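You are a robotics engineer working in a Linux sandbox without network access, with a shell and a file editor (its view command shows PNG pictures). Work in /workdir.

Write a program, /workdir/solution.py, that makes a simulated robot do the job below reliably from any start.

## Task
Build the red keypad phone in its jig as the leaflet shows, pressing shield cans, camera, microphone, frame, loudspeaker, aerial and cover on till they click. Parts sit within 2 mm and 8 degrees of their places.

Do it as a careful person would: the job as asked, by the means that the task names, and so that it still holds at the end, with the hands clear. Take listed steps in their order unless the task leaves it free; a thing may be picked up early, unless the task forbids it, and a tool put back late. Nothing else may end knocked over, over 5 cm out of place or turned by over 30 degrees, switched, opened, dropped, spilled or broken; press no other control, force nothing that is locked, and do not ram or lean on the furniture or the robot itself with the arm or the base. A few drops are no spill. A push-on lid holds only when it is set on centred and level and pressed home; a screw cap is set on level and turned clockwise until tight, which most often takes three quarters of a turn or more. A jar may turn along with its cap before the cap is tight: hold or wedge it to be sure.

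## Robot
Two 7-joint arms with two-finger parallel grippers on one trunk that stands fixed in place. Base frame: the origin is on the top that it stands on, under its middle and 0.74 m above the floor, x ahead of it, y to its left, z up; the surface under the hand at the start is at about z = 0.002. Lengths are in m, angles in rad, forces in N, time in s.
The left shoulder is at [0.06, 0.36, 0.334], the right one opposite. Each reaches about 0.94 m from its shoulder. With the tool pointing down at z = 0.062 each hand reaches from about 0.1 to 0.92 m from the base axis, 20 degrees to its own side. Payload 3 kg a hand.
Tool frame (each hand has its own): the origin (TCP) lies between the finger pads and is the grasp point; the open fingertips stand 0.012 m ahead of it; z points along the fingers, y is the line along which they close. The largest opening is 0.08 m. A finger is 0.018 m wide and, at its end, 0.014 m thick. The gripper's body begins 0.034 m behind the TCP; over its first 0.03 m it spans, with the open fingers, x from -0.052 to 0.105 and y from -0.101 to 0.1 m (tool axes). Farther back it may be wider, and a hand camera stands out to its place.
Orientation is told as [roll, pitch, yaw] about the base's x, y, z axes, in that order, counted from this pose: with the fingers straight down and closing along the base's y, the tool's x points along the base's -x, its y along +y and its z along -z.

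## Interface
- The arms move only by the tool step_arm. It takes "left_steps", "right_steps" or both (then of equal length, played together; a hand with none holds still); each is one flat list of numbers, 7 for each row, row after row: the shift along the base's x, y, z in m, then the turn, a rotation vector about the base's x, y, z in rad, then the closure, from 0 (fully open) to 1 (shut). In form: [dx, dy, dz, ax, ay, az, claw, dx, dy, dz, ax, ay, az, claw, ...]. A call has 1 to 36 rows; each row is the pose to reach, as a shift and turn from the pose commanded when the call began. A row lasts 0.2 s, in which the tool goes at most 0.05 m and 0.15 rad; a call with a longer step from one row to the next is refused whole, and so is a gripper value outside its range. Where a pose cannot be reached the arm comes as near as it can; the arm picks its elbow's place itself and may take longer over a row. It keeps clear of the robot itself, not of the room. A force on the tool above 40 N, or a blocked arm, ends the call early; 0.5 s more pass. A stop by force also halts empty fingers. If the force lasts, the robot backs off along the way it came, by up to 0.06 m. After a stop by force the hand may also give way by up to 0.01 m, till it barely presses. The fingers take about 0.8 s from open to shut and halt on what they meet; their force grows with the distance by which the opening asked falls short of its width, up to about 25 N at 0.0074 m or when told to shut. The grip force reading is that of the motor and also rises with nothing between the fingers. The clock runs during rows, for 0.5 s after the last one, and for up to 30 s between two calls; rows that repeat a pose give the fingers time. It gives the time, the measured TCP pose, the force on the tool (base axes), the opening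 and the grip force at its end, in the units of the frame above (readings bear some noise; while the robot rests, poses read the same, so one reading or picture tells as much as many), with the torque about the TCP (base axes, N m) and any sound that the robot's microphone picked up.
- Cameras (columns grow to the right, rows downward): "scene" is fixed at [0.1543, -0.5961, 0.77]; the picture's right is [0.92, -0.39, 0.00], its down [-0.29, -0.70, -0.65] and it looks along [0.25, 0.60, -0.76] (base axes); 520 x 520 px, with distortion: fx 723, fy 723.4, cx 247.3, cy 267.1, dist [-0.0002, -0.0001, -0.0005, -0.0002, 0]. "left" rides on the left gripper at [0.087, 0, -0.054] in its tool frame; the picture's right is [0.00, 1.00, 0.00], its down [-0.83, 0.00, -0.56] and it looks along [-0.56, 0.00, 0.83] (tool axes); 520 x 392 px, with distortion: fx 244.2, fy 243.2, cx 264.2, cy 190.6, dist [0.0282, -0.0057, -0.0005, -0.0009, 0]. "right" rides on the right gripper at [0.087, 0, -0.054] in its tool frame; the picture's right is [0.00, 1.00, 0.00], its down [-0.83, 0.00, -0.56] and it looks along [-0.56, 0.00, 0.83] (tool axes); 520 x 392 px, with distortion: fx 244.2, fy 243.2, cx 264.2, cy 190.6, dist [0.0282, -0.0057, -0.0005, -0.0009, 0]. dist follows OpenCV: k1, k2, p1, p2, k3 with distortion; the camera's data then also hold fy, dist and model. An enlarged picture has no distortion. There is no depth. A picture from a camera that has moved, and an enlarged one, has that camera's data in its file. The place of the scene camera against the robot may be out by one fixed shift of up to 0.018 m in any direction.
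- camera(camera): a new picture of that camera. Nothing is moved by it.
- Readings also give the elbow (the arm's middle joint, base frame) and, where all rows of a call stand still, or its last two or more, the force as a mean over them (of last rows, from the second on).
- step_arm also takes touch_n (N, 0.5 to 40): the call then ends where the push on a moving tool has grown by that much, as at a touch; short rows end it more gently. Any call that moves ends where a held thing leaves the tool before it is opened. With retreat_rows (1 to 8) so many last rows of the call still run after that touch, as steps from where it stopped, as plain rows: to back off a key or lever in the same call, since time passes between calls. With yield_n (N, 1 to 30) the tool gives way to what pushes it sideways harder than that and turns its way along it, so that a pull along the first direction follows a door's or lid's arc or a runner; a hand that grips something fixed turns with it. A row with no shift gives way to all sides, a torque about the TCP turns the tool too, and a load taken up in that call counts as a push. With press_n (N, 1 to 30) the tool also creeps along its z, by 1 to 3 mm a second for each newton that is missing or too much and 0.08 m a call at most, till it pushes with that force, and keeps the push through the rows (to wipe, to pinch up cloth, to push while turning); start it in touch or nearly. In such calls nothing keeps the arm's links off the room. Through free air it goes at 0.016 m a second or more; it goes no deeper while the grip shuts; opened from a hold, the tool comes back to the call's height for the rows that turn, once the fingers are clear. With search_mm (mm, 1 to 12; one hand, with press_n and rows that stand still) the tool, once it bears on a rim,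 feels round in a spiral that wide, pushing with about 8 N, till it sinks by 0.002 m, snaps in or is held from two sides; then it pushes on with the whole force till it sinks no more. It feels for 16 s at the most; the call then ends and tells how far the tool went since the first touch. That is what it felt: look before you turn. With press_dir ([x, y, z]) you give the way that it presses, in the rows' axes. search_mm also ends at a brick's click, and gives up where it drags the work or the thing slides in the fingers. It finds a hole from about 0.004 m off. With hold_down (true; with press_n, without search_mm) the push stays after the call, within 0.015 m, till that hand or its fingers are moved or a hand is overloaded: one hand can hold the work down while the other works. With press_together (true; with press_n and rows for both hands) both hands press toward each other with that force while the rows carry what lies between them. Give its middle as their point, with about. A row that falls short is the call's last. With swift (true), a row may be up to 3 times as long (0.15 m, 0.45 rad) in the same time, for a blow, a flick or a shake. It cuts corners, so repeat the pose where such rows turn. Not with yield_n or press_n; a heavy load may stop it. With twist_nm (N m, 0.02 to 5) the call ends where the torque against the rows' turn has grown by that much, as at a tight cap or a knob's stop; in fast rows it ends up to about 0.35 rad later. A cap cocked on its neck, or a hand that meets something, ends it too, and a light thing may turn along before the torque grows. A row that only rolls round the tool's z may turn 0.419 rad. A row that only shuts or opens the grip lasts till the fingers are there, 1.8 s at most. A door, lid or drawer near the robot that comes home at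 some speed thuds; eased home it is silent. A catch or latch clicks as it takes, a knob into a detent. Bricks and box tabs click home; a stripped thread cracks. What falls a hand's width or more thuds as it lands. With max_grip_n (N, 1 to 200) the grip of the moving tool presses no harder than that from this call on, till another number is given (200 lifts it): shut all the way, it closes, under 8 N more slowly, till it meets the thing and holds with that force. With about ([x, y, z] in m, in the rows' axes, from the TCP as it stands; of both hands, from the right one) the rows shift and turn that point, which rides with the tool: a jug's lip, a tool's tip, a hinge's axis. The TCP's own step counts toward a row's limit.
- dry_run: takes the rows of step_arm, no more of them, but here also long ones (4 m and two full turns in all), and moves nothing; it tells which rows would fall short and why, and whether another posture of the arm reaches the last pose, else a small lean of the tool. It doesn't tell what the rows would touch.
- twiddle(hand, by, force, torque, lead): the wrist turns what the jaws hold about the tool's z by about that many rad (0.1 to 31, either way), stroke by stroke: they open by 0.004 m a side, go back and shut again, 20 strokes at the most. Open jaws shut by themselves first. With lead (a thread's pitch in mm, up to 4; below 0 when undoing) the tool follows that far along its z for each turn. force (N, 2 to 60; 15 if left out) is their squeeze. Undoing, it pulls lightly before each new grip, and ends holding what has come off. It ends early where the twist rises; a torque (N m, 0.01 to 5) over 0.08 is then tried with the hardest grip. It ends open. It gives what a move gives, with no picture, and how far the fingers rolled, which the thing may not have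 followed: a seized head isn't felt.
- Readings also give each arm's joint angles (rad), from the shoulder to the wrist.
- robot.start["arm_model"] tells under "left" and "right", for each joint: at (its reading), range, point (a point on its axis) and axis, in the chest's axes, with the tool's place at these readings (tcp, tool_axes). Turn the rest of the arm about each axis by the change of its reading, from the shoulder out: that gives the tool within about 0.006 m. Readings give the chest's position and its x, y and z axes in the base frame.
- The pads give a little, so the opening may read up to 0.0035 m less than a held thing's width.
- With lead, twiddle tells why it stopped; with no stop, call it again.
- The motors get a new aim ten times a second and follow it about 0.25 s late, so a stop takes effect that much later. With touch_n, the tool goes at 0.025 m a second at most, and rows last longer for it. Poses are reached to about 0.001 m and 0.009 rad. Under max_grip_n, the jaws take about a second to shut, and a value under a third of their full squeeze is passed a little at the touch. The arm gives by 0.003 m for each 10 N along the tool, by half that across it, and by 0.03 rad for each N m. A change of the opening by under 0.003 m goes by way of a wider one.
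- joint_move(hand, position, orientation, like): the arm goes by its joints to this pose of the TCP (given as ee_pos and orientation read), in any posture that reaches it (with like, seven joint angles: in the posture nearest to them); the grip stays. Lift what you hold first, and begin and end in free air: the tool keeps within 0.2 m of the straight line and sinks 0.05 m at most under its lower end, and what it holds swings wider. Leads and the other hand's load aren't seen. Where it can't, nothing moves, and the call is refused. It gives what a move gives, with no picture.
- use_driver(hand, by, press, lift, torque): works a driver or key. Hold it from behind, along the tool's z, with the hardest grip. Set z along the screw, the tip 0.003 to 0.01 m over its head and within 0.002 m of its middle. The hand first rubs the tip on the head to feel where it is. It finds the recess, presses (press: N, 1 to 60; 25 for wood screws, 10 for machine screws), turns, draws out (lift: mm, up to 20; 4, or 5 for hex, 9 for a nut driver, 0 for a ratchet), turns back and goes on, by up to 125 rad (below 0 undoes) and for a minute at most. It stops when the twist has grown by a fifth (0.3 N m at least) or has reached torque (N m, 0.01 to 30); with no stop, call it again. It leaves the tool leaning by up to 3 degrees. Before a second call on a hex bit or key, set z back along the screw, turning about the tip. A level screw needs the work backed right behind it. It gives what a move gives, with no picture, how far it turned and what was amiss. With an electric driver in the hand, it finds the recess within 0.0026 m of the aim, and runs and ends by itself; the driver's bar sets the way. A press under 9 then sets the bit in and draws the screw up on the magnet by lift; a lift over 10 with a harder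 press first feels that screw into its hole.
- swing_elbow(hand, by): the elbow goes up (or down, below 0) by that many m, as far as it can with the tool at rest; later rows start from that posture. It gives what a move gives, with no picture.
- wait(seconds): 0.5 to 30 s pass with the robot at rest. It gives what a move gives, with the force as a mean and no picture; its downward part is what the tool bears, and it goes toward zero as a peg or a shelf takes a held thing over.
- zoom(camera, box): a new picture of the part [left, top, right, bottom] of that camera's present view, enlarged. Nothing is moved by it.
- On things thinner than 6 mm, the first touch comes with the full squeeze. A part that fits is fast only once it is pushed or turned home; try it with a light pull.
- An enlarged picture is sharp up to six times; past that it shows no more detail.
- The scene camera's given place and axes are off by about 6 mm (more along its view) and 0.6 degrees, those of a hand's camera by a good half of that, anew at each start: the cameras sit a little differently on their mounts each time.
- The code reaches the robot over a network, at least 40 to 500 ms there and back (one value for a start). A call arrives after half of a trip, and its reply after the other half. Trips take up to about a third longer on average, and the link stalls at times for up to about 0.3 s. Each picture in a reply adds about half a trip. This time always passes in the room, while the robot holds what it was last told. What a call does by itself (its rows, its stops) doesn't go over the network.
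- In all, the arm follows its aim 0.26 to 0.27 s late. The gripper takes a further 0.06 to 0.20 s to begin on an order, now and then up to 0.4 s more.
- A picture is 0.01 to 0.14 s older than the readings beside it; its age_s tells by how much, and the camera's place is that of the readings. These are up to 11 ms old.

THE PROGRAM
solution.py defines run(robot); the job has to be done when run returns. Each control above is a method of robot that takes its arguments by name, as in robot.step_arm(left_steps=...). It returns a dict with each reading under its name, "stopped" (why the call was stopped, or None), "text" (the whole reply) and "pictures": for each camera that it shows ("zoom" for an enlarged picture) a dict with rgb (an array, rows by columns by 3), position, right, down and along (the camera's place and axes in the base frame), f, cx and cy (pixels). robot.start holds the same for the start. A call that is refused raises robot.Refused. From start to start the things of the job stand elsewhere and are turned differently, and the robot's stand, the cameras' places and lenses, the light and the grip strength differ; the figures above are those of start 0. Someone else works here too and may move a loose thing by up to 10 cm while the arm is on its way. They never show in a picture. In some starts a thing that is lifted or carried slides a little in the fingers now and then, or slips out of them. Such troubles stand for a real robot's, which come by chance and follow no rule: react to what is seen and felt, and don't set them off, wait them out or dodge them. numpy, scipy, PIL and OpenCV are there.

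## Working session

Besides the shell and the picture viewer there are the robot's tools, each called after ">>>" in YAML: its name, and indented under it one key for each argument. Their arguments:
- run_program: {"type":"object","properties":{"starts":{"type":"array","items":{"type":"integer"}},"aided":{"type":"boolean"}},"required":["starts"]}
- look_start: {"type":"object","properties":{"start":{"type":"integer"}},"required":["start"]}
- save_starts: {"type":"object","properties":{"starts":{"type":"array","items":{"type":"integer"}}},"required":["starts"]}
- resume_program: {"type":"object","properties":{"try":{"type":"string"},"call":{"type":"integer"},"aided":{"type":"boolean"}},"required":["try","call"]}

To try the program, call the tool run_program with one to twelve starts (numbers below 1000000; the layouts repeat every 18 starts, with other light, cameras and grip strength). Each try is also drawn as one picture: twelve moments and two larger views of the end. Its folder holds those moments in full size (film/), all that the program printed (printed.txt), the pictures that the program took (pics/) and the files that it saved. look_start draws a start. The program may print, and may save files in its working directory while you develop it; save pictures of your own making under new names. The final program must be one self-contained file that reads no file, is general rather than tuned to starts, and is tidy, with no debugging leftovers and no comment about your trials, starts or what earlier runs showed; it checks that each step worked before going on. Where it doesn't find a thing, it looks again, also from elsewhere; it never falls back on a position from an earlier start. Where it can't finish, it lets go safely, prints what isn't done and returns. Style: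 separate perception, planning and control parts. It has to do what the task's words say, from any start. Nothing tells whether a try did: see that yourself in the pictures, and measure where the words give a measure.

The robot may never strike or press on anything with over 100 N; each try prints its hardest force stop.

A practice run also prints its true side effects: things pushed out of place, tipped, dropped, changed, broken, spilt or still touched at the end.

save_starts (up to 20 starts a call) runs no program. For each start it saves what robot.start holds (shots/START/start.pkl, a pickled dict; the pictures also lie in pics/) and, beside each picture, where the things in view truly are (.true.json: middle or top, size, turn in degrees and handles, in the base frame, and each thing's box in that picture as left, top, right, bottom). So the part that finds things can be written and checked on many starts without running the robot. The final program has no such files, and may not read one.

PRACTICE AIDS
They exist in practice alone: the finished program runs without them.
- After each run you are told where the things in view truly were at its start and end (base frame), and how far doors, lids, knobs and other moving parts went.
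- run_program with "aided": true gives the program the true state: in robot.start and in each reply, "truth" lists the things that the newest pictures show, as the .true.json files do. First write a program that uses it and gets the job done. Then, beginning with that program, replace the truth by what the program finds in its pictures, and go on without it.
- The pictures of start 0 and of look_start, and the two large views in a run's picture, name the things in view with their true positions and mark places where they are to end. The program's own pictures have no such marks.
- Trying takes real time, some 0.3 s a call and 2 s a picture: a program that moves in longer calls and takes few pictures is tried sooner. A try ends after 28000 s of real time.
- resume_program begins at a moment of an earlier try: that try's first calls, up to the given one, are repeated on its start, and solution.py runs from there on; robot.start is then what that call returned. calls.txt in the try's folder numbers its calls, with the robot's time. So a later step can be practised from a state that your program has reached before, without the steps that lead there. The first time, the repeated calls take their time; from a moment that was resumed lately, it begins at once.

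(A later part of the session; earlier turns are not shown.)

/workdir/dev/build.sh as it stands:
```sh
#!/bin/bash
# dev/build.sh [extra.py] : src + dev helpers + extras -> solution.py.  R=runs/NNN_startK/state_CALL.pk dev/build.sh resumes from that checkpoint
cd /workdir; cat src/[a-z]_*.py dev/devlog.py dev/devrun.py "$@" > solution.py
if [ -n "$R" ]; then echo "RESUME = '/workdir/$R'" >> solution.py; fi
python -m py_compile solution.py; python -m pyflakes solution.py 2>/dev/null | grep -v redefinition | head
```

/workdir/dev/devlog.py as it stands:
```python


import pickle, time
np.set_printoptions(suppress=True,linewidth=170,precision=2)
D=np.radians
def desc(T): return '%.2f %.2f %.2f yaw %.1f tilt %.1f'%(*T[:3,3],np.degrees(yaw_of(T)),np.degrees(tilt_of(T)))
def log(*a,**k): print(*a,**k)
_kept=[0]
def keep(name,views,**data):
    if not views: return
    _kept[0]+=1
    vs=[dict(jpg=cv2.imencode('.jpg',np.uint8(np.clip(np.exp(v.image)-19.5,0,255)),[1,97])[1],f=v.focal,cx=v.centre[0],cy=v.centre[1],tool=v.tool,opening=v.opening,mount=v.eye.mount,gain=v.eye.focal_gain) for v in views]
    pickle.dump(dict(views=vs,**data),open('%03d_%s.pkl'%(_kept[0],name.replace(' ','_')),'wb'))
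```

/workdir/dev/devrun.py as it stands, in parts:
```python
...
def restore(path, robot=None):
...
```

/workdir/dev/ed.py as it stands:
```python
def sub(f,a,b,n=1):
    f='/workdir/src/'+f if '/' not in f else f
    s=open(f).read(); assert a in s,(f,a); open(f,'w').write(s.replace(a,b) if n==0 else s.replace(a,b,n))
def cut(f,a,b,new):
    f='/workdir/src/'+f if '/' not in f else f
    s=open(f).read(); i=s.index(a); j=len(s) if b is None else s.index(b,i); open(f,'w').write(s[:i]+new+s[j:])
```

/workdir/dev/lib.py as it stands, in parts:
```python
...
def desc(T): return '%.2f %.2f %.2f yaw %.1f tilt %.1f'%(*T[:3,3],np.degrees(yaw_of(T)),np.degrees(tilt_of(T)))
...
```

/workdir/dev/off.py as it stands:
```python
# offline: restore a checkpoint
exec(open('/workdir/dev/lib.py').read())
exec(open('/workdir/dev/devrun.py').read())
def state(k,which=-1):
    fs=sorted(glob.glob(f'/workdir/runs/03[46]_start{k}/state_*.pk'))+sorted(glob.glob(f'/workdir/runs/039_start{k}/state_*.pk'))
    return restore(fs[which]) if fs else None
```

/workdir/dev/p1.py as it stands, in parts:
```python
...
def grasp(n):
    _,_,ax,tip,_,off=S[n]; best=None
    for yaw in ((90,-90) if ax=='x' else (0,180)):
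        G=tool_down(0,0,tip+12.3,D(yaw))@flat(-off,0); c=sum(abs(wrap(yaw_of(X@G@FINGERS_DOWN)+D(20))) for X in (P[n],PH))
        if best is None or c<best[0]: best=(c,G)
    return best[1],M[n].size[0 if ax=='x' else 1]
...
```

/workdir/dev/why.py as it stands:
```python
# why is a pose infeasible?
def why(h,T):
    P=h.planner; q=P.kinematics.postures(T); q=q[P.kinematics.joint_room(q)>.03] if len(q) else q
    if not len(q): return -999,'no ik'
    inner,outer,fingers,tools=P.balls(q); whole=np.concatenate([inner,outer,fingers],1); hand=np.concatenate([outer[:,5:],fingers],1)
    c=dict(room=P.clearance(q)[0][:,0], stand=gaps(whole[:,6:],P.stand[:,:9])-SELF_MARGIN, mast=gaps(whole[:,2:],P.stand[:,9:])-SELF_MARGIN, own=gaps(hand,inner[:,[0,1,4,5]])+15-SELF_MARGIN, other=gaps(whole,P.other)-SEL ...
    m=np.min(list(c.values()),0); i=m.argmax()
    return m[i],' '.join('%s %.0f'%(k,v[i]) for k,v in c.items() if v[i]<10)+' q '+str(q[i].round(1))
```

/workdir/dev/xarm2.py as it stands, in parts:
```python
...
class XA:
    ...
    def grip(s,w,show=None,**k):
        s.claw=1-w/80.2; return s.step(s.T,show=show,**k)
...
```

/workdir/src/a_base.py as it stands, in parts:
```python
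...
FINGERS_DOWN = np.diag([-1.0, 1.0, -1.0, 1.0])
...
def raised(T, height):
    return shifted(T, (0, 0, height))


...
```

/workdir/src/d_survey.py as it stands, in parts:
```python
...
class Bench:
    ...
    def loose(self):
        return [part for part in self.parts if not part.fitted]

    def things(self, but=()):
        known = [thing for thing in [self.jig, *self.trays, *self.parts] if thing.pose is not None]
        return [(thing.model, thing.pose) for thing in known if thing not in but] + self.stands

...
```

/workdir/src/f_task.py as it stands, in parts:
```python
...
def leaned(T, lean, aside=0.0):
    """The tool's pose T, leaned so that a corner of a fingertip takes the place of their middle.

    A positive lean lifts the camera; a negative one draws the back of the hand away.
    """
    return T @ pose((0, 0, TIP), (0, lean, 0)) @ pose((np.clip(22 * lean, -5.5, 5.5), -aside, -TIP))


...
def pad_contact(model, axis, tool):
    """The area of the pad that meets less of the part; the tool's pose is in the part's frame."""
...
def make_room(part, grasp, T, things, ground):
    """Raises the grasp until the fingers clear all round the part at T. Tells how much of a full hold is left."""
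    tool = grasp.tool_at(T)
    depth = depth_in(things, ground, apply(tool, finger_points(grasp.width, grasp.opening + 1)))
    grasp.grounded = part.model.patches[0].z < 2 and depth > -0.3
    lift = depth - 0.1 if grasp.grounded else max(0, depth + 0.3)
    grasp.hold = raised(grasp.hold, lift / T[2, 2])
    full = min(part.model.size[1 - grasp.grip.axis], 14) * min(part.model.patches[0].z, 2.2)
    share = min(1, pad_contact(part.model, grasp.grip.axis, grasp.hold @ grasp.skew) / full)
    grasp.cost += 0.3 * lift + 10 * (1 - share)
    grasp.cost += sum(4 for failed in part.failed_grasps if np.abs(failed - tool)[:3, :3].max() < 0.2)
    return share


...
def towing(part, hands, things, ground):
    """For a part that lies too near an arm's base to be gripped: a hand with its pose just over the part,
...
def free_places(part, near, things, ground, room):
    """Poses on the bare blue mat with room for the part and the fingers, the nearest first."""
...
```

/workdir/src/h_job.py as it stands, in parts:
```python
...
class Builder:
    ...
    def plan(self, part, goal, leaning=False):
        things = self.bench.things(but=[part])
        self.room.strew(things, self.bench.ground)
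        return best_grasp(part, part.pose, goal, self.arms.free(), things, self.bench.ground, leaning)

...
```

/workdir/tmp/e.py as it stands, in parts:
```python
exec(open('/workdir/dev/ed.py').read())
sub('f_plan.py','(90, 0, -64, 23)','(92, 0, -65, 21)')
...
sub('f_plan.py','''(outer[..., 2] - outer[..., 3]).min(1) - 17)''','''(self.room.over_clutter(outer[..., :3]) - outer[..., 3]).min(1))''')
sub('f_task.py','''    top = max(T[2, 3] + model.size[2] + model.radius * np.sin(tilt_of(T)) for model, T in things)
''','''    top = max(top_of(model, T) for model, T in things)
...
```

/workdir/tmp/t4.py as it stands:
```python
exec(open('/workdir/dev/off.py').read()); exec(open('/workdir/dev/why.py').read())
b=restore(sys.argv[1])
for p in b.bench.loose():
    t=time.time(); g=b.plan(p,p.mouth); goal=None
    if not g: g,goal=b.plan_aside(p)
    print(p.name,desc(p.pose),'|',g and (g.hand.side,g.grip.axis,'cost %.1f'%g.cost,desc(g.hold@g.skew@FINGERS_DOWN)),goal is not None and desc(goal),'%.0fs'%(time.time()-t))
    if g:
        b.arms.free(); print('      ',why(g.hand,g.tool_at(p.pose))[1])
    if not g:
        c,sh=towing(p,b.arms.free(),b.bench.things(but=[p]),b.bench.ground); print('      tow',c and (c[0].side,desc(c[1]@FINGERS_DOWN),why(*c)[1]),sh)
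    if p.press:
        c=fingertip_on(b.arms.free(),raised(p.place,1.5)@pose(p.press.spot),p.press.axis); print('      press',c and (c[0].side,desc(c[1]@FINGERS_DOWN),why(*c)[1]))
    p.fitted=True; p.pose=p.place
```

```bash
cd /workdir && python - <<'EOF'
exec(open('dev/ed.py').read())
sub('f_task.py','''    grasp.hold = raised(grasp.hold, lift / T[2, 2])
    full = min(part.model.size[1 - grasp.grip.axis], 14) * min(part.model.patches[0].z, 2.2)
    share = min(1, pad_contact(part.model, grasp.grip.axis, grasp.hold @ grasp.skew) / full)
''','''    ample = min(part.model.size[1 - grasp.grip.axis], 14) * min(part.model.patches[0].z, 2.2)
    full = np.clip(pad_contact(part.model, grasp.grip.axis, grasp.hold @ grasp.skew), 0.7 * ample, ample)
    grasp.hold = raised(grasp.hold, lift / T[2, 2])
    share = min(1, pad_contact(part.model, grasp.grip.axis, grasp.hold @ grasp.skew) / full)
''')
EOF
cat > tmp/t7.py <<'EOF'
exec(open('/workdir/dev/off.py').read())
b=restore('runs/041_start8/state_0116.pk')
# every part lying flat on the mat: is there a direct grasp?
for p in b.bench.loose():
    T=next(free_places(p,p.place,b.bench.things(),b.bench.ground,b.room)); p.pose=T
    g=b.plan(p,p.mouth); print(p.name,desc(T),g and (g.hand.side,g.grip.axis,'cost %.1f'%g.cost,desc(g.hold@g.skew@FINGERS_DOWN),g.grounded))
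    p.fitted=True; p.pose=p.place
EOF
python tmp/t7.py;  python tmp/t4.py runs/040_start4/state_0250.pk | grep -A1 -E "^(micro|keyp|aer|torch)"
```

```text
front shell 450.00 50.00 2.00 yaw -0.1 tilt 0.0 ('left', 0, 'cost 0.9', '0.00 0.00 13.80 yaw -90.0 tilt 0.0', False)
earpiece 435.00 20.00 2.00 yaw -90.1 tilt 0.0 ('left', 0, 'cost 2.1', '0.00 -4.80 12.90 yaw 90.0 tilt 0.0', False)
display 375.00 125.00 2.00 yaw -0.1 tilt 0.0 ('left', 1, 'cost 3.5', '0.00 0.00 13.00 yaw 0.0 tilt 0.0', False)
keypad 375.00 125.00 2.00 yaw -90.1 tilt 0.0 ('left', 0, 'cost 3.3', '0.00 0.00 15.00 yaw -90.0 tilt 0.0', False)
circuit board 405.00 125.00 2.00 yaw -90.1 tilt 0.0 ('left', 0, 'cost 2.7', '0.00 0.00 12.20 yaw 90.0 tilt 0.0', np.True_)
small shield can 435.00 5.00 2.00 yaw -90.1 tilt 0.0 ('left', 1, 'cost 0.7', '0.00 0.00 12.70 yaw 0.0 tilt 0.0', False)
large shield can 375.00 110.00 2.00 yaw -90.1 tilt 0.0 ('left', 1, 'cost 0.9', '-5.00 0.00 12.80 yaw 0.0 tilt 0.0', False)
microphone 360.00 95.00 2.00 yaw -90.1 tilt 0.0 ('left', 0, 'cost 3.4', '0.00 -5.00 12.60 yaw -90.0 tilt 0.0', False)
camera 435.00 20.00 2.00 yaw -90.1 tilt 0.0 ('left', 0, 'cost 1.0', '0.00 0.00 13.30 yaw 90.0 tilt 0.0', False)
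inner frame 405.00 125.00 2.00 yaw -90.1 tilt 0.0 ('left', 0, 'cost 0.4', '0.00 0.00 14.80 yaw -90.0 tilt 0.0', False)
aerial 360.00 125.00 2.00 yaw -90.1 tilt 0.0 ('left', 1, 'cost 0.8', '0.00 0.00 13.90 yaw 0.0 tilt 0.0', False)
vibration motor 390.00 -70.00 2.00 yaw -90.1 tilt 0.0 ('left', 1, 'cost 2.0', '0.00 0.00 12.70 yaw 0.0 tilt 0.0', False)
loudspeaker 375.00 110.00 2.00 yaw -90.1 tilt 0.0 ('left', 1, 'cost 0.8', '0.00 0.00 13.90 yaw 0.0 tilt 0.0', False)
SIM card 360.00 110.00 2.00 yaw -0.1 tilt 0.0 ('left', 1, 'cost 5.4', '0.00 0.00 12.20 yaw 0.0 tilt 0.0', np.True_)
torch 435.00 5.00 2.00 yaw -90.1 tilt 0.0 ('left', 0, 'cost 0.5', '0.00 0.00 15.10 yaw 90.0 tilt 0.0', False)
earphone jack 375.00 95.00 2.00 yaw -90.1 tilt 0.0 ('left', 0, 'cost 1.0', '0.00 0.00 14.80 yaw -90.0 tilt 0.0', False)
battery 375.00 125.00 2.00 yaw -0.1 tilt 0.0 ('left', 0, 'cost 0.4', '0.00 0.00 15.60 yaw -90.0 tilt 0.0', False)
back cover 450.00 20.00 2.00 yaw -0.1 tilt 0.0 ('left', 0, 'cost 0.9', '0.00 0.00 16.30 yaw -90.0 tilt 0.0', False)
keypad 106.52 477.46 13.10 yaw -98.5 tilt 0.0 | ('left', 1, 'cost 16.9', '-17.02 0.00 13.67 yaw 0.0 tilt 26.0') 240.00 470.00 2.00 yaw -90.1 tilt 0.0 3s
       room 6 q [ 1.2 -0.7 -2.4  2.7  2.4 -0.5  1. ]
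--
microphone 147.56 261.53 13.10 yaw -76.3 tilt 0.0 | ('left', 1, 'cost 17.8', '0.45 -0.00 11.27 yaw 180.0 tilt 26.0') 255.00 290.00 2.00 yaw -90.1 tilt 0.0 7s
       room 5 stand 8 q [-2.6 -0.6 -2.5  2.8  2.2 -0.5  0.8]
--
aerial 116.54 188.02 13.10 yaw -75.4 tilt 0.0 | ('left', 1, 'cost 6.2', '0.00 0.00 13.90 yaw 180.0 tilt 0.0') 240.00 455.00 2.00 yaw -0.1 tilt 0.0 3s
        q [ 1.   0.3 -0.   2.9 -2.6 -0.  -0.8]
--
torch 101.04 248.18 13.10 yaw -74.7 tilt 0.0 | ('left', 1, 'cost 14.3', '6.31 0.00 12.91 yaw 0.0 tilt 52.0') 315.00 290.00 2.00 yaw -90.1 tilt 0.0 3s
       room 3 stand 3 q [ 2.5 -1.7 -2.1  2.7 -1.3  2.1  1. ]
```

```bash
cd /workdir
dev/build.sh
```

```text
(no output)
```

>>> run_program:
  starts: [1,4,5,7,10,11]
  aided: true

```text
start 1: the program ran to its end; ended at 1114 s after 1048 calls; force stops 0; side effects: none; picture: runs/045_start1/film.png
truly, at the start (base frame, m): front shell middle [0.519, 0.313, 0.006], turned 101.0 degrees; keypad middle [0.148, 0.08, 0.015], turned -116.0 degrees; display middle [0.188, 0.15, 0.014], turned -123.0 degrees; earpiece middle [0.356, -0.1, 0.015], turned -89.0 degrees; circuit board middle [0.228, 0.222, 0.015], turned -117.0 degrees; vibration motor middle [0.311, -0.193, 0.015], turned -89.0 degrees; earphone jack middle [0.311, -0.237, 0.016], turned -89.0 degrees; torch module middle [0.262, -0.099, 0.016], turned -89.0 degrees; sim card middle [0.261, -0.226, 0.016], turned -87.0 degrees; phone battery middle [0.144, -0.097, 0.004], turned 80.0 degrees; large shield can middle [0.246, -0.237, 0.01], turned 130.0 degrees; small shield can middle [0.357, -0.194, 0.012], turned -89.0 degrees; phone camera middle [0.357, -0.236, 0.016], turned -89.0 degrees; inner frame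 middle [0.453, 0.111, 0.005], turned 149.0 degrees; round loudspeaker middle [0.31, -0.143, 0.016], turned -89.0 degrees; aerial middle [0.262, -0.161, 0.015], turned -89.0 degrees
truly, at the end (base frame, m): front shell middle [0.315, 0.02, 0.016], turned -90.0 degrees; inner frame middle [0.315, 0.02, 0.022], turned -90.0 degrees; back cover middle [0.315, 0.02, 0.025], turned -90.0 degrees; microscope head middle [0.315, -0.735, 0.054], turned -6.0 degrees; gooseneck light middle [0.275, -0.454, 0.048], turned -90.0 degrees; microscope base middle [0.345, -0.595, 0.019], turned -90.0 degrees; pillar middle [0.395, -0.445, 0.086], turned -90.0 degrees; gooseneck light middle [0.335, -0.454, 0.048], turned -90.0 degrees
 tilt 0.0')
   before grip [ 0.46  0.07 -0.  ] sup 0.86 F 0.1
   held [ 0.25 -0.02  0.25] [ 0.08 -1.19 -0.1 ] sup 0.75 w 6.60
    low None floor 48
refused
refused
refused
   held [ 0.1  -0.03  0.06] [ 1.67 -1.22  1.11] sup 0.78 w 6.40
   release at [ 0.   -0.    0.53] F 0.1
   host inner frame -0.09 0.12 16.10 yaw 0.1 tilt 0.0
   host front shell 0.01 -0.09 10.00 yaw 0.1 tilt 0.0 sup 0.87 vis 0.17
   RESULT earphone jack [0.33 0.09 0.1 ] [ 0.92  1.2  -0.03] misfit 0.39 0.27 sup 0.86 like 0.99
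== battery clock 1022.4
 -- try battery true [144 -97   4] yaw 80.0 tilt 0 call 946 real 854
  plan battery 144.91 -96.07 2.00 yaw 79.9 tilt 0.0 direct ('right', 0, 'cost 2.3 open 45 turn 0', '0.00 0.00 15.60 yaw 90.0 tilt 0.0')
   steep 0.34 ['0.55', '0.05'] 0.12 -0.15 -0.00 yaw -0.2 tilt 0.0
   found 144.25 -96.30 0.77 yaw 80.2 tilt 0.9 sup 0.83 like 0.97
  plan battery 143.41 -96.27 -0.00 yaw 80.1 tilt 0.0 direct ('right', 0, 'cost 2.5 open 45 turn 0', '0.00 0.00 15.60 yaw 90.0 tilt 0.0')
   before grip [-0.06 -0.03  0.  ] sup 0.79 F -0.2
   held [0.07 0.1  0.04] [ 0.34 -0.18 -0.12] sup 0.74 w 39.00
    low None floor 49
refused
refused
   held [ 0.13 -0.04  0.11] [0.18 0.34 0.43] sup 0.85 w 39.00
   release at [ 0. -0.  0.] F -0.1
   host inner frame -0.30 -0.67 16.10 yaw -0.1 tilt 0.0
   host front shell -0.09 -0.48 10.00 yaw 0.0 tilt 0.0 sup 0.82 vis 0.15
   RESULT battery [0.22 0.54 0.02] [ 0.75 -0.24 -0.2 ] misfit 0.59 0.46 sup 0.83 like 0.96
== back cover clock 1060.3
 -- try back cover None call 983 real 882
  plan back cover 453.35 -52.60 2.00 yaw 14.4 tilt 0.0 direct ('right', 0, 'cost 1.3 open 59 turn 0', '0.00 0.00 16.30 yaw 90.0 tilt 0.0')
   steep 0.80 ['0.68'] -0.35 0.25 0.00 yaw -0.1 tilt 0.0
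   found 453.02 -52.37 1.85 yaw 14.4 tilt 0.2 sup 0.92 like 0.98
  plan back cover 453.07 -52.46 2.00 yaw 14.4 tilt 0.0 direct ('right', 0, 'cost 1.3 open 59 turn 0', '0.00 0.00 16.30 yaw 90.0 tilt 0.0')
   before grip [-0.37 -0.02 -0.  ] sup 0.83 F 0.8
   held [ 0.06  0.3  -0.35] [0.26 0.27 0.29] sup 0.80 w 53.40
    low 1 floor 50
   held [-0.    0.05 -0.17] [ 0.09 -0.28 -0.29] sup 0.80 w 53.40
   release at [0. 0. 0.] F -1.0
   RESULT back cover [ 0.72 -0.11  0.89] [ 0.29  0.   -0.07] misfit 0.78 1.21 sup 0.88 like 0.99
    press z 32.30 F -0.8
    press z 32.10 F 2.0
      heard snap at call 1024 step_arm
    press z 31.10 F 0.9
   RESULT back cover [-0.31 -0.31 -0.04] [ 0.15  0.13 -0.19] misfit 0.56 0.18 sup 0.85 like 0.97
The phone is built.
clock 1114.4

start 4: the program ran to its end; ended at 2169 s after 1486 calls; force stops 3, the hardest at 40 N; side effects: none; picture: runs/045_start4/film.png
truly, at the start (base frame, m): front shell middle [0.452, 0.708, 0.006], turned 133.0 degrees; earpiece middle [0.193, 0.27, 0.015], turned -75.0 degrees; earphone jack middle [0.183, 0.126, 0.016], turned -75.0 degrees; torch module middle [0.101, 0.248, 0.016], turned -75.0 degrees; sim card middle [0.133, 0.126, 0.013], turned -75.0 degrees; phone battery middle [0.443, 0.084, 0.006], turned -72.0 degrees; large shield can middle [0.144, 0.09, 0.006], turned -41.0 degrees; small shield can middle [0.217, 0.179, 0.012], turned -75.0 degrees; inner frame middle [0.38, 0.409, 0.005], turned 7.0 degrees; round loudspeaker middle [0.159, 0.217, 0.016], turned -75.0 degrees; aerial middle [0.117, 0.188, 0.015], turned -75.0 degrees; back cover middle [0.398, 0.231, 0.008], turned -8.0 degrees; leaflet middle [0.552, 0.355, 0.135], turned -90.0 degrees;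 eyecup middle [0.435, -0.08, 0.012], turned -90.0 degrees; pillar middle [0.345, -0.095, 0.086], turned -90.0 degrees; clamp knob middle [0.315, 0.0, 0.014], turned -90.0 degrees
truly, at the end (base frame, m): front shell middle [0.265, 0.37, 0.016], turned -90.0 degrees; circuit board middle [0.264, 0.37, 0.019], turned -90.0 degrees; vibration motor middle [0.17, 0.178, 0.015], turned -77.0 degrees; earphone jack middle [0.18, 0.135, 0.016], turned -77.0 degrees; torch module middle [0.103, 0.258, 0.016], turned -77.0 degrees; sim card middle [0.127, 0.143, 0.012], turned -40.0 degrees; phone battery middle [0.443, 0.084, 0.006], turned -72.0 degrees; large shield can middle [0.293, 0.379, 0.02], turned -90.0 degrees; small shield can middle [0.293, 0.356, 0.02], turned -90.0 degrees; inner frame middle [0.38, 0.409, 0.005], turned 7.0 degrees; round loudspeaker middle [0.158, 0.225, 0.016], turned -84.0 degrees; aerial middle [0.117, 0.198, 0.015], turned -77.0 degrees; back cover middle [0.398, 0.231, 0.008], turned -8.0 degrees; focus bracket middle [0.31, -0.506, 0.025], turned -84.0 degrees
 call 1085 real 1652
  plan microphone 179.76 239.59 13.10 yaw -76.6 tilt 0.0 aside ('left', 0, 'cost 11.1 open 13 turn 0', '0.00 6.31 9.71 yaw 90.0 tilt 52.0')
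   steep 0.00 [] 3.36 3.13 -0.00 yaw 1.3 tilt 0.0
the microphone is not to be seen
 -- try microphone true [151 261   7] yaw 103.0 tilt 180 call 1132 real 1700
  plan microphone 179.76 239.59 13.10 yaw -76.6 tilt 0.0 aside ('left', 0, 'cost 11.1 open 13 turn 0', '0.00 6.31 9.71 yaw 90.0 tilt 52.0')
   steep 0.00 [] 3.36 -3.83 -0.00 yaw -11.5 tilt 0.0
the microphone is not to be seen
 -- try microphone true [151 261   7] yaw 103.0 tilt 180 call 1179 real 1744
  plan microphone 179.76 239.59 13.10 yaw -76.6 tilt 0.0 aside ('left', 0, 'cost 11.1 open 13 turn 0', '0.00 6.31 9.71 yaw 90.0 tilt 52.0')
   steep 0.00 [] 3.67 3.52 -0.00 yaw 13.9 tilt 0.0
the microphone is not to be seen
 -- try microphone true [151 261   7] yaw 103.0 tilt 180 call 1226 real 1795
  plan microphone 179.76 239.59 13.10 yaw -76.6 tilt 0.0 aside ('left', 0, 'cost 11.1 open 13 turn 0', '0.00 6.31 9.71 yaw 90.0 tilt 52.0')
   steep 0.00 [] 3.12 2.72 -0.00 yaw 0.6 tilt 0.0
the microphone is not to be seen
 -- try microphone true [151 261   7] yaw 103.0 tilt 180 call 1273 real 1841
  plan microphone 179.76 239.59 13.10 yaw -76.6 tilt 0.0 aside ('left', 0, 'cost 11.1 open 13 turn 0', '0.00 6.31 9.71 yaw 90.0 tilt 52.0')
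   steep 0.00 [] 2.91 -3.65 -0.00 yaw -6.8 tilt 0.0
the microphone is not to be seen
 -- try microphone true [151 261   7] yaw 103.0 tilt 180 call 1320 real 1884
  plan microphone 179.76 239.59 13.10 yaw -76.6 tilt 0.0 aside ('left', 0, 'cost 11.1 open 13 turn 0', '0.00 6.31 9.71 yaw 90.0 tilt 52.0')
   steep 0.00 [] 2.99 4.15 -0.00 yaw 1.6 tilt 0.0
the microphone is not to be seen
 -- try microphone true [151 261   7] yaw 103.0 tilt 180 call 1367 real 1931
  plan microphone 179.76 239.59 13.10 yaw -76.6 tilt 0.0 aside ('left', 0, 'cost 11.1 open 13 turn 0', '0.00 6.31 9.71 yaw 90.0 tilt 52.0')
   steep 0.00 [] 3.39 2.88 -0.00 yaw 0.1 tilt 0.0
the microphone is not to be seen
 -- try microphone true [151 261   7] yaw 103.0 tilt 180 call 1414 real 1977
  plan microphone 179.76 239.59 13.10 yaw -76.6 tilt 0.0 aside ('left', 0, 'cost 11.1 open 13 turn 0', '0.00 6.31 9.71 yaw 90.0 tilt 52.0')
   steep 0.00 [] 2.99 -3.89 -0.00 yaw -8.3 tilt 0.0
the microphone is not to be seen
Not fitted: microphone, camera, inner frame, aerial, vibration motor, loudspeaker, SIM card, torch, earphone jack, battery, back cover
clock 2168.5

start 5: the program ran to its end; ended at 1143 s after 990 calls; force stops 0; side effects: none; picture: runs/045_start5/film.png
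truly, at the start (base frame, m): front shell middle [0.429, 0.303, 0.006], turned 15.0 degrees; keypad middle [0.242, 0.151, 0.015], turned -78.0 degrees; display middle [0.23, 0.23, 0.015], turned -85.0 degrees; earpiece middle [0.33, -0.128, 0.015], turned -88.0 degrees; circuit board middle [0.218, 0.311, 0.015], turned -79.0 degrees; vibration motor middle [0.288, -0.222, 0.015], turned -88.0 degrees; earphone jack middle [0.289, -0.265, 0.016], turned -88.0 degrees; torch module middle [0.236, -0.13, 0.016], turned -88.0 degrees; sim card middle [0.241, -0.256, 0.013], turned -88.0 degrees; phone battery middle [0.43, -0.266, 0.006], turned -170.0 degrees; large shield can middle [0.318, 0.12, 0.006], turned -166.0 degrees; small shield can middle [0.334, -0.222, 0.012], turned -88.0 degrees; phone camera middle [0.335, -0.264, 0.016], turned -88.0 degrees; microphone middle [0.284, -0.126, 0.014], turned -88.0 degrees; inner frame middle [0.44, 0.125, 0.005], turned -19.0 degrees; round loudspeaker middle [0.286, -0.172, 0.016], turned -88.0 degrees
truly, at the end (base frame, m): front shell middle [0.315, 0.02, 0.016], turned -90.0 degrees; back cover middle [0.315, 0.02, 0.025], turned -90.0 degrees; pillar middle [0.395, -0.445, 0.086], turned -90.0 degrees; gooseneck light middle [0.335, -0.454, 0.048], turned -90.0 degrees; gooseneck light middle [0.275, -0.454, 0.048], turned -90.0 degrees; microscope base middle [0.345, -0.595, 0.019], turned -90.0 degrees; peg rack middle [0.335, -0.445, 0.013], turned -90.0 degrees; microscope head middle [0.315, -0.735, 0.054], turned -6.0 degrees; eyecup middle [0.485, -0.505, 0.012], turned -90.0 degrees; clamp knob middle [0.365, -0.35, 0.014], turned -90.0 degrees
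  1.23] F -0.6
   host inner frame 0.60 -0.53 16.10 yaw 0.2 tilt 0.0
   host front shell 0.66 -0.76 10.00 yaw 0.5 tilt 0.0 sup 0.86 vis 0.18
   RESULT earphone jack [ 0.12 -0.22  0.03] [ 0.9   0.86 -0.85] misfit 0.36 0.17 sup 0.91 like 0.98
== battery clock 1032.0
 -- try battery true [ 430 -266    6] yaw -170.0 tilt 0 call 891 real 776
  plan battery 430.19 -265.12 2.00 yaw -170.2 tilt 0.0 direct ('right', 0, 'cost 0.9 open 45 turn 0', '0.00 0.00 15.60 yaw -90.0 tilt 0.0')
   steep 0.50 ['0.60', '0.07', '0.05'] 0.20 1.37 -0.00 yaw 0.3 tilt 0.0
   found 430.30 -266.58 2.46 yaw -169.9 tilt 0.7 sup 0.82 like 0.94
  plan battery 430.32 -266.06 2.00 yaw -169.9 tilt 0.0 direct ('right', 0, 'cost 0.9 open 45 turn 0', '0.00 0.00 15.60 yaw 90.0 tilt 0.0')
   before grip [-0.23  1.24  0.  ] sup 0.81 F -0.2
   held [-0.15  0.18 -0.  ] [0.51 0.02 0.31] sup 0.88 w 39.40
    low 1 floor 49
   held [ 0.01 -0.27  0.23] [-0.07  0.07 -0.08] sup 0.85 w 39.40
   release at [ 0. -0.  0.] F -0.2
   host inner frame 0.14 -0.96 16.10 yaw 0.2 tilt 0.0
   host front shell 0.29 -0.09 10.00 yaw 0.4 tilt 0.0 sup 0.83 vis 0.16
   RESULT battery [0.29 0.84 0.15] [-0.12 -0.07 -0.12] misfit 0.92 0.24 sup 0.80 like 0.96
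== back cover clock 1072.1
 -- try back cover None call 927 real 802
  plan back cover 447.02 -76.98 2.00 yaw -4.0 tilt 0.0 direct ('right', 0, 'cost 0.9 open 59 turn 0', '0.00 0.00 16.30 yaw 90.0 tilt 0.0')
   steep 0.87 ['0.72'] 0.03 0.22 -0.00 yaw 0.4 tilt 0.0
   found 447.06 -76.72 1.84 yaw -3.6 tilt 0.0 sup 0.50 like 0.72
  plan back cover 447.02 -76.98 2.00 yaw -4.0 tilt 0.0 direct ('right', 0, 'cost 0.9 open 59 turn 0', '0.00 0.00 16.30 yaw 90.0 tilt 0.0')
   steep 0.00 ['0.29'] -0.07 -70.43 0.00 yaw 0.9 tilt 0.0
   found 441.50 -147.24 1.97 yaw -3.5 tilt 0.4 sup 0.87 like 0.94
  plan back cover 441.35 -147.27 2.00 yaw -3.1 tilt 0.0 direct ('right', 0, 'cost 0.4 open 59 turn 0', '0.00 0.00 16.30 yaw 90.0 tilt 0.0')
   before grip [ 0.27  0.24 -0.  ] sup 0.88 F 0.4
   held [-0.29  0.28 -0.3 ] [0.27 0.19 0.24] sup 0.85 w 53.40
    low 1 floor 50
   held [-0.07  0.02 -0.11] [ 0.03 -0.11 -0.12] sup 0.83 w 53.40
   release at [0. 0. 0.] F 0.3
   RESULT back cover [-0.13  0.02  0.54] [0.24 0.02 0.12] misfit 0.20 0.81 sup 0.89 like 0.99
    press z 32.20 F 1.0
    press z 32.00 F 4.4
      heard snap at call 974 step_arm
    press z 31.10 F 3.2
   RESULT back cover [-0.41 -0.39 -0.07] [ 0.    0.23 -0.05] misfit 0.58 0.04 sup 0.85 like 0.96
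The phone is built.
clock 1143.1

start 7: the program ran to its end; ended at 1455 s after 840 calls; force stops 0; side effects: none; picture: runs/045_start7/film.png
truly, at the start (base frame, m): front shell middle [0.423, 0.701, 0.006], turned 90.0 degrees; display middle [0.205, 0.594, 0.015], turned -120.0 degrees; earpiece middle [0.364, 0.31, 0.015], turned -100.0 degrees; circuit board middle [0.241, 0.668, 0.015], turned -114.0 degrees; vibration motor middle [0.303, 0.227, 0.015], turned -100.0 degrees; earphone jack middle [0.295, 0.184, 0.016], turned -100.0 degrees; torch module middle [0.272, 0.328, 0.016], turned -100.0 degrees; sim card middle [0.25, 0.204, 0.013], turned -100.0 degrees; phone battery middle [0.438, 0.218, 0.006], turned 12.0 degrees; large shield can middle [0.142, 0.276, 0.001], turned 36.0 degrees; small shield can middle [0.348, 0.217, 0.012], turned -100.0 degrees; phone camera middle [0.341, 0.176, 0.016], turned -100.0 degrees; microphone middle [0.319, 0.322, 0.014], turned -100.0 degrees; inner frame middle [0.382, 0.562, 0.005], turned 15.0 degrees; round loudspeaker middle [0.311, 0.276, 0.016], turned -100.0 degrees; aerial middle [0.261, 0.267, 0.015], turned -100.0 degrees
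truly, at the end (base frame, m): front shell middle [0.315, 0.42, 0.016], turned -90.0 degrees; earpiece middle [0.37, 0.421, 0.015], turned -90.0 degrees; circuit board middle [0.315, 0.42, 0.019], turned -89.0 degrees; vibration motor middle [0.303, 0.227, 0.015], turned -100.0 degrees; earphone jack middle [0.295, 0.184, 0.016], turned -100.0 degrees; torch module middle [0.272, 0.328, 0.016], turned -100.0 degrees; sim card middle [0.25, 0.205, 0.013], turned -91.0 degrees; phone battery middle [0.438, 0.218, 0.006], turned 12.0 degrees; large shield can middle [0.159, 0.261, 0.001], turned 35.0 degrees; small shield can middle [0.344, 0.407, 0.02], turned -90.0 degrees; phone camera middle [0.341, 0.176, 0.016], turned -100.0 degrees; microphone middle [0.319, 0.322, 0.014], turned -100.0 degrees; inner frame middle [0.382, 0.562, 0.005], turned 15.0 degrees; round loudspeaker middle [0.311, 0.276, 0.016], turned -100.0 degrees; aerial middle [0.261, 0.267, 0.015], turned -100.0 degrees; back cover middle [0.454, 0.362, 0.008], turned 0.0 degrees
 plan large shield can 150.03 269.77 -0.00 yaw -145.8 tilt 0.0 aside None
  tow ('left', '135.01 224.89 17.26 yaw -30.0 tilt 44.1') [ 31.84 -31.8    0.  ]
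    touch z 5.30 F 1.4
    drag z 3.00 F 3.8
 -- try large shield can true [152 268   1] yaw 36.0 tilt 0 call 656 real 1157
  plan large shield can 181.87 237.97 -0.00 yaw -145.8 tilt 0.0 direct ('left', 0, 'cost 11.2 open 29 turn 0', '0.00 0.00 12.80 yaw -90.0 tilt 0.0')
   steep 0.00 ['0.04'] -16.45 8.05 0.00 yaw -124.2 tilt 0.0
  plan large shield can 152.73 266.26 2.00 yaw -143.5 tilt 0.0 aside ('left', 0, 'cost 27.0 open 30 turn 0', '0.00 11.20 11.49 yaw 90.0 tilt 44.0')
refused
refused
refused
refused
   steep 0.54 ['0.68', '0.09', '0.08'] -0.28 -1.61 -0.00 yaw 179.8 tilt 0.0
   found 152.32 267.78 -0.57 yaw -143.5 tilt 0.4 sup 0.81 like 0.94
  plan large shield can 152.36 266.99 -0.00 yaw -143.7 tilt 0.0 aside None
  tow ('left', '131.84 225.27 17.98 yaw 149.9 tilt 17.2') [ 31.76 -31.88   0.  ]
    touch z 4.50 F 0.9
    drag z 2.20 F 5.1
 -- try large shield can true [156 264   1] yaw 36.0 tilt 0 call 689 real 1296
  plan large shield can 184.12 235.11 -0.00 yaw -143.7 tilt 0.0 direct ('left', 0, 'cost 12.0 open 29 turn 0', '0.00 -5.00 12.80 yaw -90.0 tilt 0.0')
   steep 0.00 ['0.04', '0.04'] 5.72 -20.53 -0.00 yaw 179.8 tilt 0.0
  plan large shield can 156.61 265.41 2.00 yaw -144.3 tilt 0.0 aside ('left', 0, 'cost 25.2 open 30 turn 0', '0.00 4.59 11.49 yaw 90.0 tilt 44.0')
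   steep 0.57 ['0.70', '0.10', '0.09'] 1.55 0.13 -0.00 yaw 179.8 tilt 0.0
   found 155.85 264.42 -0.57 yaw -144.2 tilt 0.4 sup 0.78 like 0.92
  plan large shield can 156.05 263.67 -0.00 yaw -144.4 tilt 0.0 aside ('left', 0, 'cost 28.4 open 30 turn 0', '0.00 11.20 13.49 yaw 90.0 tilt 44.0')
the fingers meet something beside the large shield can
 -- try large shield can true [156 264   1] yaw 36.0 tilt 0 call 733 real 1355
  plan large shield can 156.05 263.67 -0.00 yaw -144.4 tilt 0.0 aside None
refused
refused
refused
refused
   steep 0.46 ['0.63', '0.08', '0.05'] -0.39 -0.90 -0.00 yaw -179.9 tilt 0.0
   found 155.78 264.65 -0.19 yaw -144.3 tilt 0.2 sup 0.72 like 0.91
  plan large shield can 155.87 264.33 0.00 yaw -144.4 tilt 0.0 aside None
  tow ('left', '135.55 222.52 17.98 yaw 150.2 tilt 17.2') [ 31.91 -31.73   0.  ]
    touch z 4.70 F 2.1
    drag z 2.30 F 1.1
Not fitted: large shield can, microphone, camera, inner frame, aerial, vibration motor, loudspeaker, SIM card, torch, earphone jack, battery, back cover
clock 1455.0

start 10: the program ran to its end; ended at 1193 s after 991 calls; force stops 0; side effects: none; picture: runs/045_start10/film.png
truly, at the start (base frame, m): front shell middle [0.547, 0.325, 0.006], turned 146.0 degrees; keypad middle [0.247, 0.14, 0.015], turned -80.0 degrees; display middle [0.238, 0.219, 0.015], turned -87.0 degrees; earpiece middle [0.364, -0.122, 0.015], turned -87.0 degrees; circuit board middle [0.228, 0.301, 0.015], turned -81.0 degrees; vibration motor middle [0.323, -0.217, 0.015], turned -87.0 degrees; earphone jack middle [0.325, -0.261, 0.016], turned -87.0 degrees; torch module middle [0.27, -0.125, 0.016], turned -87.0 degrees; sim card middle [0.277, -0.251, 0.013], turned -87.0 degrees; phone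 battery middle [0.151, -0.042, 0.004], turned -91.0 degrees; large shield can middle [0.134, -0.115, 0.001], turned 41.0 degrees; small shield can middle [0.369, -0.216, 0.012], turned -87.0 degrees; phone camera middle [0.371, -0.258, 0.016], turned -87.0 degrees; inner frame middle [0.396, 0.127, 0.005], turned -156.0 degrees; round loudspeaker middle [0.321, -0.167, 0.016], turned -87.0 degrees; aerial middle [0.274, -0.187, 0.015], turned -87.0 degrees
truly, at the end (base frame, m): front shell middle [0.315, 0.02, 0.016], turned -90.0 degrees; inner frame middle [0.315, 0.02, 0.022], turned -90.0 degrees; back cover middle [0.315, 0.02, 0.025], turned -90.0 degrees; microscope head middle [0.315, -0.735, 0.054], turned -6.0 degrees; gooseneck light middle [0.275, -0.453, 0.048], turned -90.0 degrees; microscope base middle [0.345, -0.595, 0.019], turned -90.0 degrees; pillar middle [0.395, -0.445, 0.086], turned -90.0 degrees; gooseneck light middle [0.335, -0.453, 0.048], turned -90.0 degrees
 tilt 0.6 sup 0.83 like 0.96
  plan battery 150.73 -41.70 -0.00 yaw -91.2 tilt 0.0 direct ('left', 0, 'cost 6.8 open 45 turn 0', '0.00 0.00 15.60 yaw -90.0 tilt 0.0')
   before grip [ 0.    0.04 -0.  ] sup 0.79 F -0.3
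   held [ 0.42 -0.59 -0.4 ] [-0.18  0.11  0.19] sup 0.79 w 39.20
    low 3 floor 49
      stopped stopped (left hand): the held thing left the tool; the commanded pose is now the measured one at call 897 joint_move
stopped (left hand): the held thing left the tool; the commanded pose is now the measured one
 -- try battery true [202 -19   5] yaw -91.0 tilt 3 call 899 real 803
  plan battery 219.42 -15.72 2.00 yaw -91.1 tilt 0.0 direct ('left', 0, 'cost 3.1 open 45 turn 0', '0.00 0.00 15.60 yaw 90.0 tilt 0.0')
   steep 0.01 ['0.51', '0.06', '0.05'] 3.09 -16.90 -0.00 yaw 0.8 tilt 0.0
   found 202.68 -18.43 1.91 yaw -90.4 tilt 3.7 sup 0.80 like 0.96
  plan battery 202.68 -18.43 1.91 yaw -90.4 tilt 3.7 direct ('left', 0, 'cost 5.0 open 45 turn 0', '0.00 0.00 15.60 yaw -90.0 tilt 0.0')
   before grip [-0.01  0.06 -0.  ] sup 0.71 F 0.2
   held [ 0.41 -1.35 -0.83] [-0.38 -0.54  0.65] sup 0.81 w 39.20
    low 1 floor 50
   held [0.04 0.46 0.32] [ 0.11  0.28 -0.28] sup 0.76 w 39.20
   release at [-0. -0.  0.] F -1.4
   host inner frame 0.39 0.29 16.10 yaw -0.0 tilt 0.0
   host front shell 0.37 0.19 10.00 yaw -0.0 tilt 0.0 sup 0.90 vis 0.12
   RESULT battery [-0.08  0.49  0.37] [0.31 0.32 0.06] misfit 0.49 0.63 sup 0.86 like 0.96
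== back cover clock 1136.8
 -- try back cover None call 938 real 832
  plan back cover 457.24 -59.33 2.00 yaw -4.1 tilt 0.0 direct ('left', 0, 'cost 3.8 open 80 turn 0', '-10.50 0.00 16.30 yaw -90.0 tilt 0.0')
   steep 0.77 ['0.71'] 0.17 -0.19 0.00 yaw -0.0 tilt 0.0
   found 457.29 -59.45 1.75 yaw -4.2 tilt 0.3 sup 0.92 like 0.98
  plan back cover 457.27 -59.29 2.00 yaw -4.2 tilt 0.0 direct ('left', 0, 'cost 3.8 open 80 turn 0', '-10.50 0.00 16.30 yaw -90.0 tilt 0.0')
   before grip [-0.23 -0.34  0.  ] sup 0.92 F -0.3
   held [-0.37 -0.22 -0.62] [-0.06  0.65 -0.33] sup 0.81 w 53.80
    low 1 floor 50
   held [ 0.29 -0.47 -0.38] [-0.23  0.    0.38] sup 0.83 w 53.80
   release at [ 0. -0.  0.] F 0.7
   RESULT back cover [-0.01 -0.12  0.24] [-0.13  0.84  0.09] misfit 0.18 0.77 sup 0.88 like 0.96
    press z 32.20 F 0.0
    press z 32.00 F 2.5
      heard snap at call 975 step_arm
    press z 31.20 F 3.8
   RESULT back cover [ 0.31  0.01 -0.41] [0.03 0.03 0.12] misfit 0.38 -0.36 sup 0.84 like 0.95
The phone is built.
clock 1192.9

start 11: the program ran to its end; ended at 1802 s after 1308 calls; force stops 0; side effects: none; picture: runs/045_start11/film.png
truly, at the start (base frame, m): front shell middle [0.484, 0.356, 0.006], turned -133.0 degrees; keypad middle [0.239, 0.184, 0.015], turned -103.0 degrees; display middle [0.261, 0.26, 0.015], turned -110.0 degrees; earpiece middle [0.318, -0.105, 0.015], turned -112.0 degrees; circuit board middle [0.284, 0.339, 0.015], turned -104.0 degrees; vibration motor middle [0.24, -0.172, 0.015], turned -112.0 degrees; earphone jack middle [0.224, -0.213, 0.016], turned -112.0 degrees; torch module middle [0.232, -0.067, 0.016], turned -112.0 degrees; phone battery middle [0.416, -0.224, 0.006], turned 123.0 degrees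; large shield can middle [0.356, 0.06, 0.013], turned 72.0 degrees; small shield can middle [0.282, -0.192, 0.012], turned -112.0 degrees; phone camera middle [0.266, -0.231, 0.016], turned -112.0 degrees; microphone middle [0.277, -0.084, 0.014], turned -112.0 degrees; inner frame middle [0.427, 0.101, 0.005], turned 8.0 degrees; round loudspeaker middle [0.259, -0.126, 0.016], turned -112.0 degrees; aerial middle [0.208, -0.125, 0.015], turned -112.0 degrees
truly, at the end (base frame, m): front shell middle [0.315, 0.02, 0.016], turned -90.0 degrees; inner frame middle [0.315, 0.02, 0.022], turned -90.0 degrees; back cover middle [0.315, 0.02, 0.025], turned -90.0 degrees
 tilt 0.0')
   before grip [-0.1  0.3 -0. ] sup 0.84 F -0.6
   held [ 0.14 -0.    0.01] [ 1.38 -1.25  0.36] sup 0.75 w 6.30
    low 4 floor 48
refused
   held [-0.08 -0.02 -0.  ] [ 0.27  0.61 -0.05] sup 0.76 w 6.30
   release at [-0.  -0.   0.2] F 0.2
   host inner frame -0.34 0.30 16.10 yaw 0.0 tilt 0.0
   host front shell -0.22 0.05 10.00 yaw -0.0 tilt 0.0 sup 0.87 vis 0.17
   RESULT earphone jack [0.08 0.08 0.15] [ 1.66  0.45 -0.44] misfit 0.13 0.37 sup 0.89 like 0.99
== battery clock 1699.2
 -- try battery true [ 416 -224    6] yaw 123.0 tilt 0 call 1190 real 1322
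  plan battery 416.01 -225.21 2.00 yaw 123.1 tilt 0.0 direct ('right', 0, 'cost 0.4 open 45 turn 0', '0.00 0.00 15.60 yaw -90.0 tilt 0.0')
   steep 0.41 ['0.58', '0.05', '0.03'] 1.07 -0.95 -0.00 yaw -0.1 tilt 0.0
   found 416.38 -224.13 2.16 yaw 122.4 tilt 0.6 sup 0.79 like 0.95
  plan battery 416.60 -223.97 2.00 yaw 122.6 tilt 0.0 direct ('right', 0, 'cost 0.4 open 45 turn 0', '0.00 0.00 15.60 yaw -90.0 tilt 0.0')
   before grip [ 0.39 -0.32  0.  ] sup 0.81 F -0.5
   held [-0.08 -0.56 -0.38] [-0.12 -0.12  0.17] sup 0.82 w 39.20
    low 1 floor 48
   held [-0.02  0.5   0.53] [-0.06 -0.2   0.25] sup 0.74 w 39.20
   release at [-0.   -0.    0.14] F 0.0
   host inner frame -0.14 0.06 16.10 yaw -0.1 tilt 0.0
   host front shell -0.10 -0.05 10.00 yaw -0.1 tilt 0.0 sup 0.87 vis 0.12
   RESULT battery [ 0.17 -0.39  0.12] [-0.1   0.24 -0.33] misfit 0.52 0.25 sup 0.71 like 0.93
== back cover clock 1735.5
 -- try back cover None call 1223 real 1348
  plan back cover 444.40 -62.22 2.00 yaw -14.3 tilt 0.0 direct ('right', 0, 'cost 0.6 open 59 turn 0', '0.00 0.00 16.30 yaw 90.0 tilt 0.0')
   steep 0.81 ['0.73', '0.04'] 0.21 0.16 0.00 yaw -0.1 tilt 0.0
   found 444.62 -62.10 2.08 yaw -14.4 tilt 0.3 sup 0.89 like 0.99
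  plan back cover 444.56 -62.01 2.00 yaw -14.4 tilt 0.0 direct ('right', 0, 'cost 0.6 open 59 turn 0', '0.00 0.00 16.30 yaw 90.0 tilt 0.0')
   before grip [0.1  0.36 0.  ] sup 0.80 F 0.4
   held [-0.36  0.18 -0.16] [ 0.26 -0.2   0.09] sup 0.79 w 53.60
    low 1 floor 50
   held [-0.08  0.14 -0.2 ] [ 0.11  0.18 -0.09] sup 0.78 w 53.60
   release at [-0.  0.  0.] F 0.3
   RESULT back cover [-0.19 -0.54  0.8 ] [0.43 0.06 0.24] misfit 0.75 1.31 sup 0.83 like 0.99
    press z 32.10 F 0.5
    press z 31.90 F 3.5
      heard snap at call 1272 step_arm
    press z 31.10 F 3.2
   RESULT back cover [-0.33 -0.55 -0.15] [0.18 0.08 0.19] misfit 0.76 0.09 sup 0.86 like 0.97
The phone is built.
clock 1802.4
```

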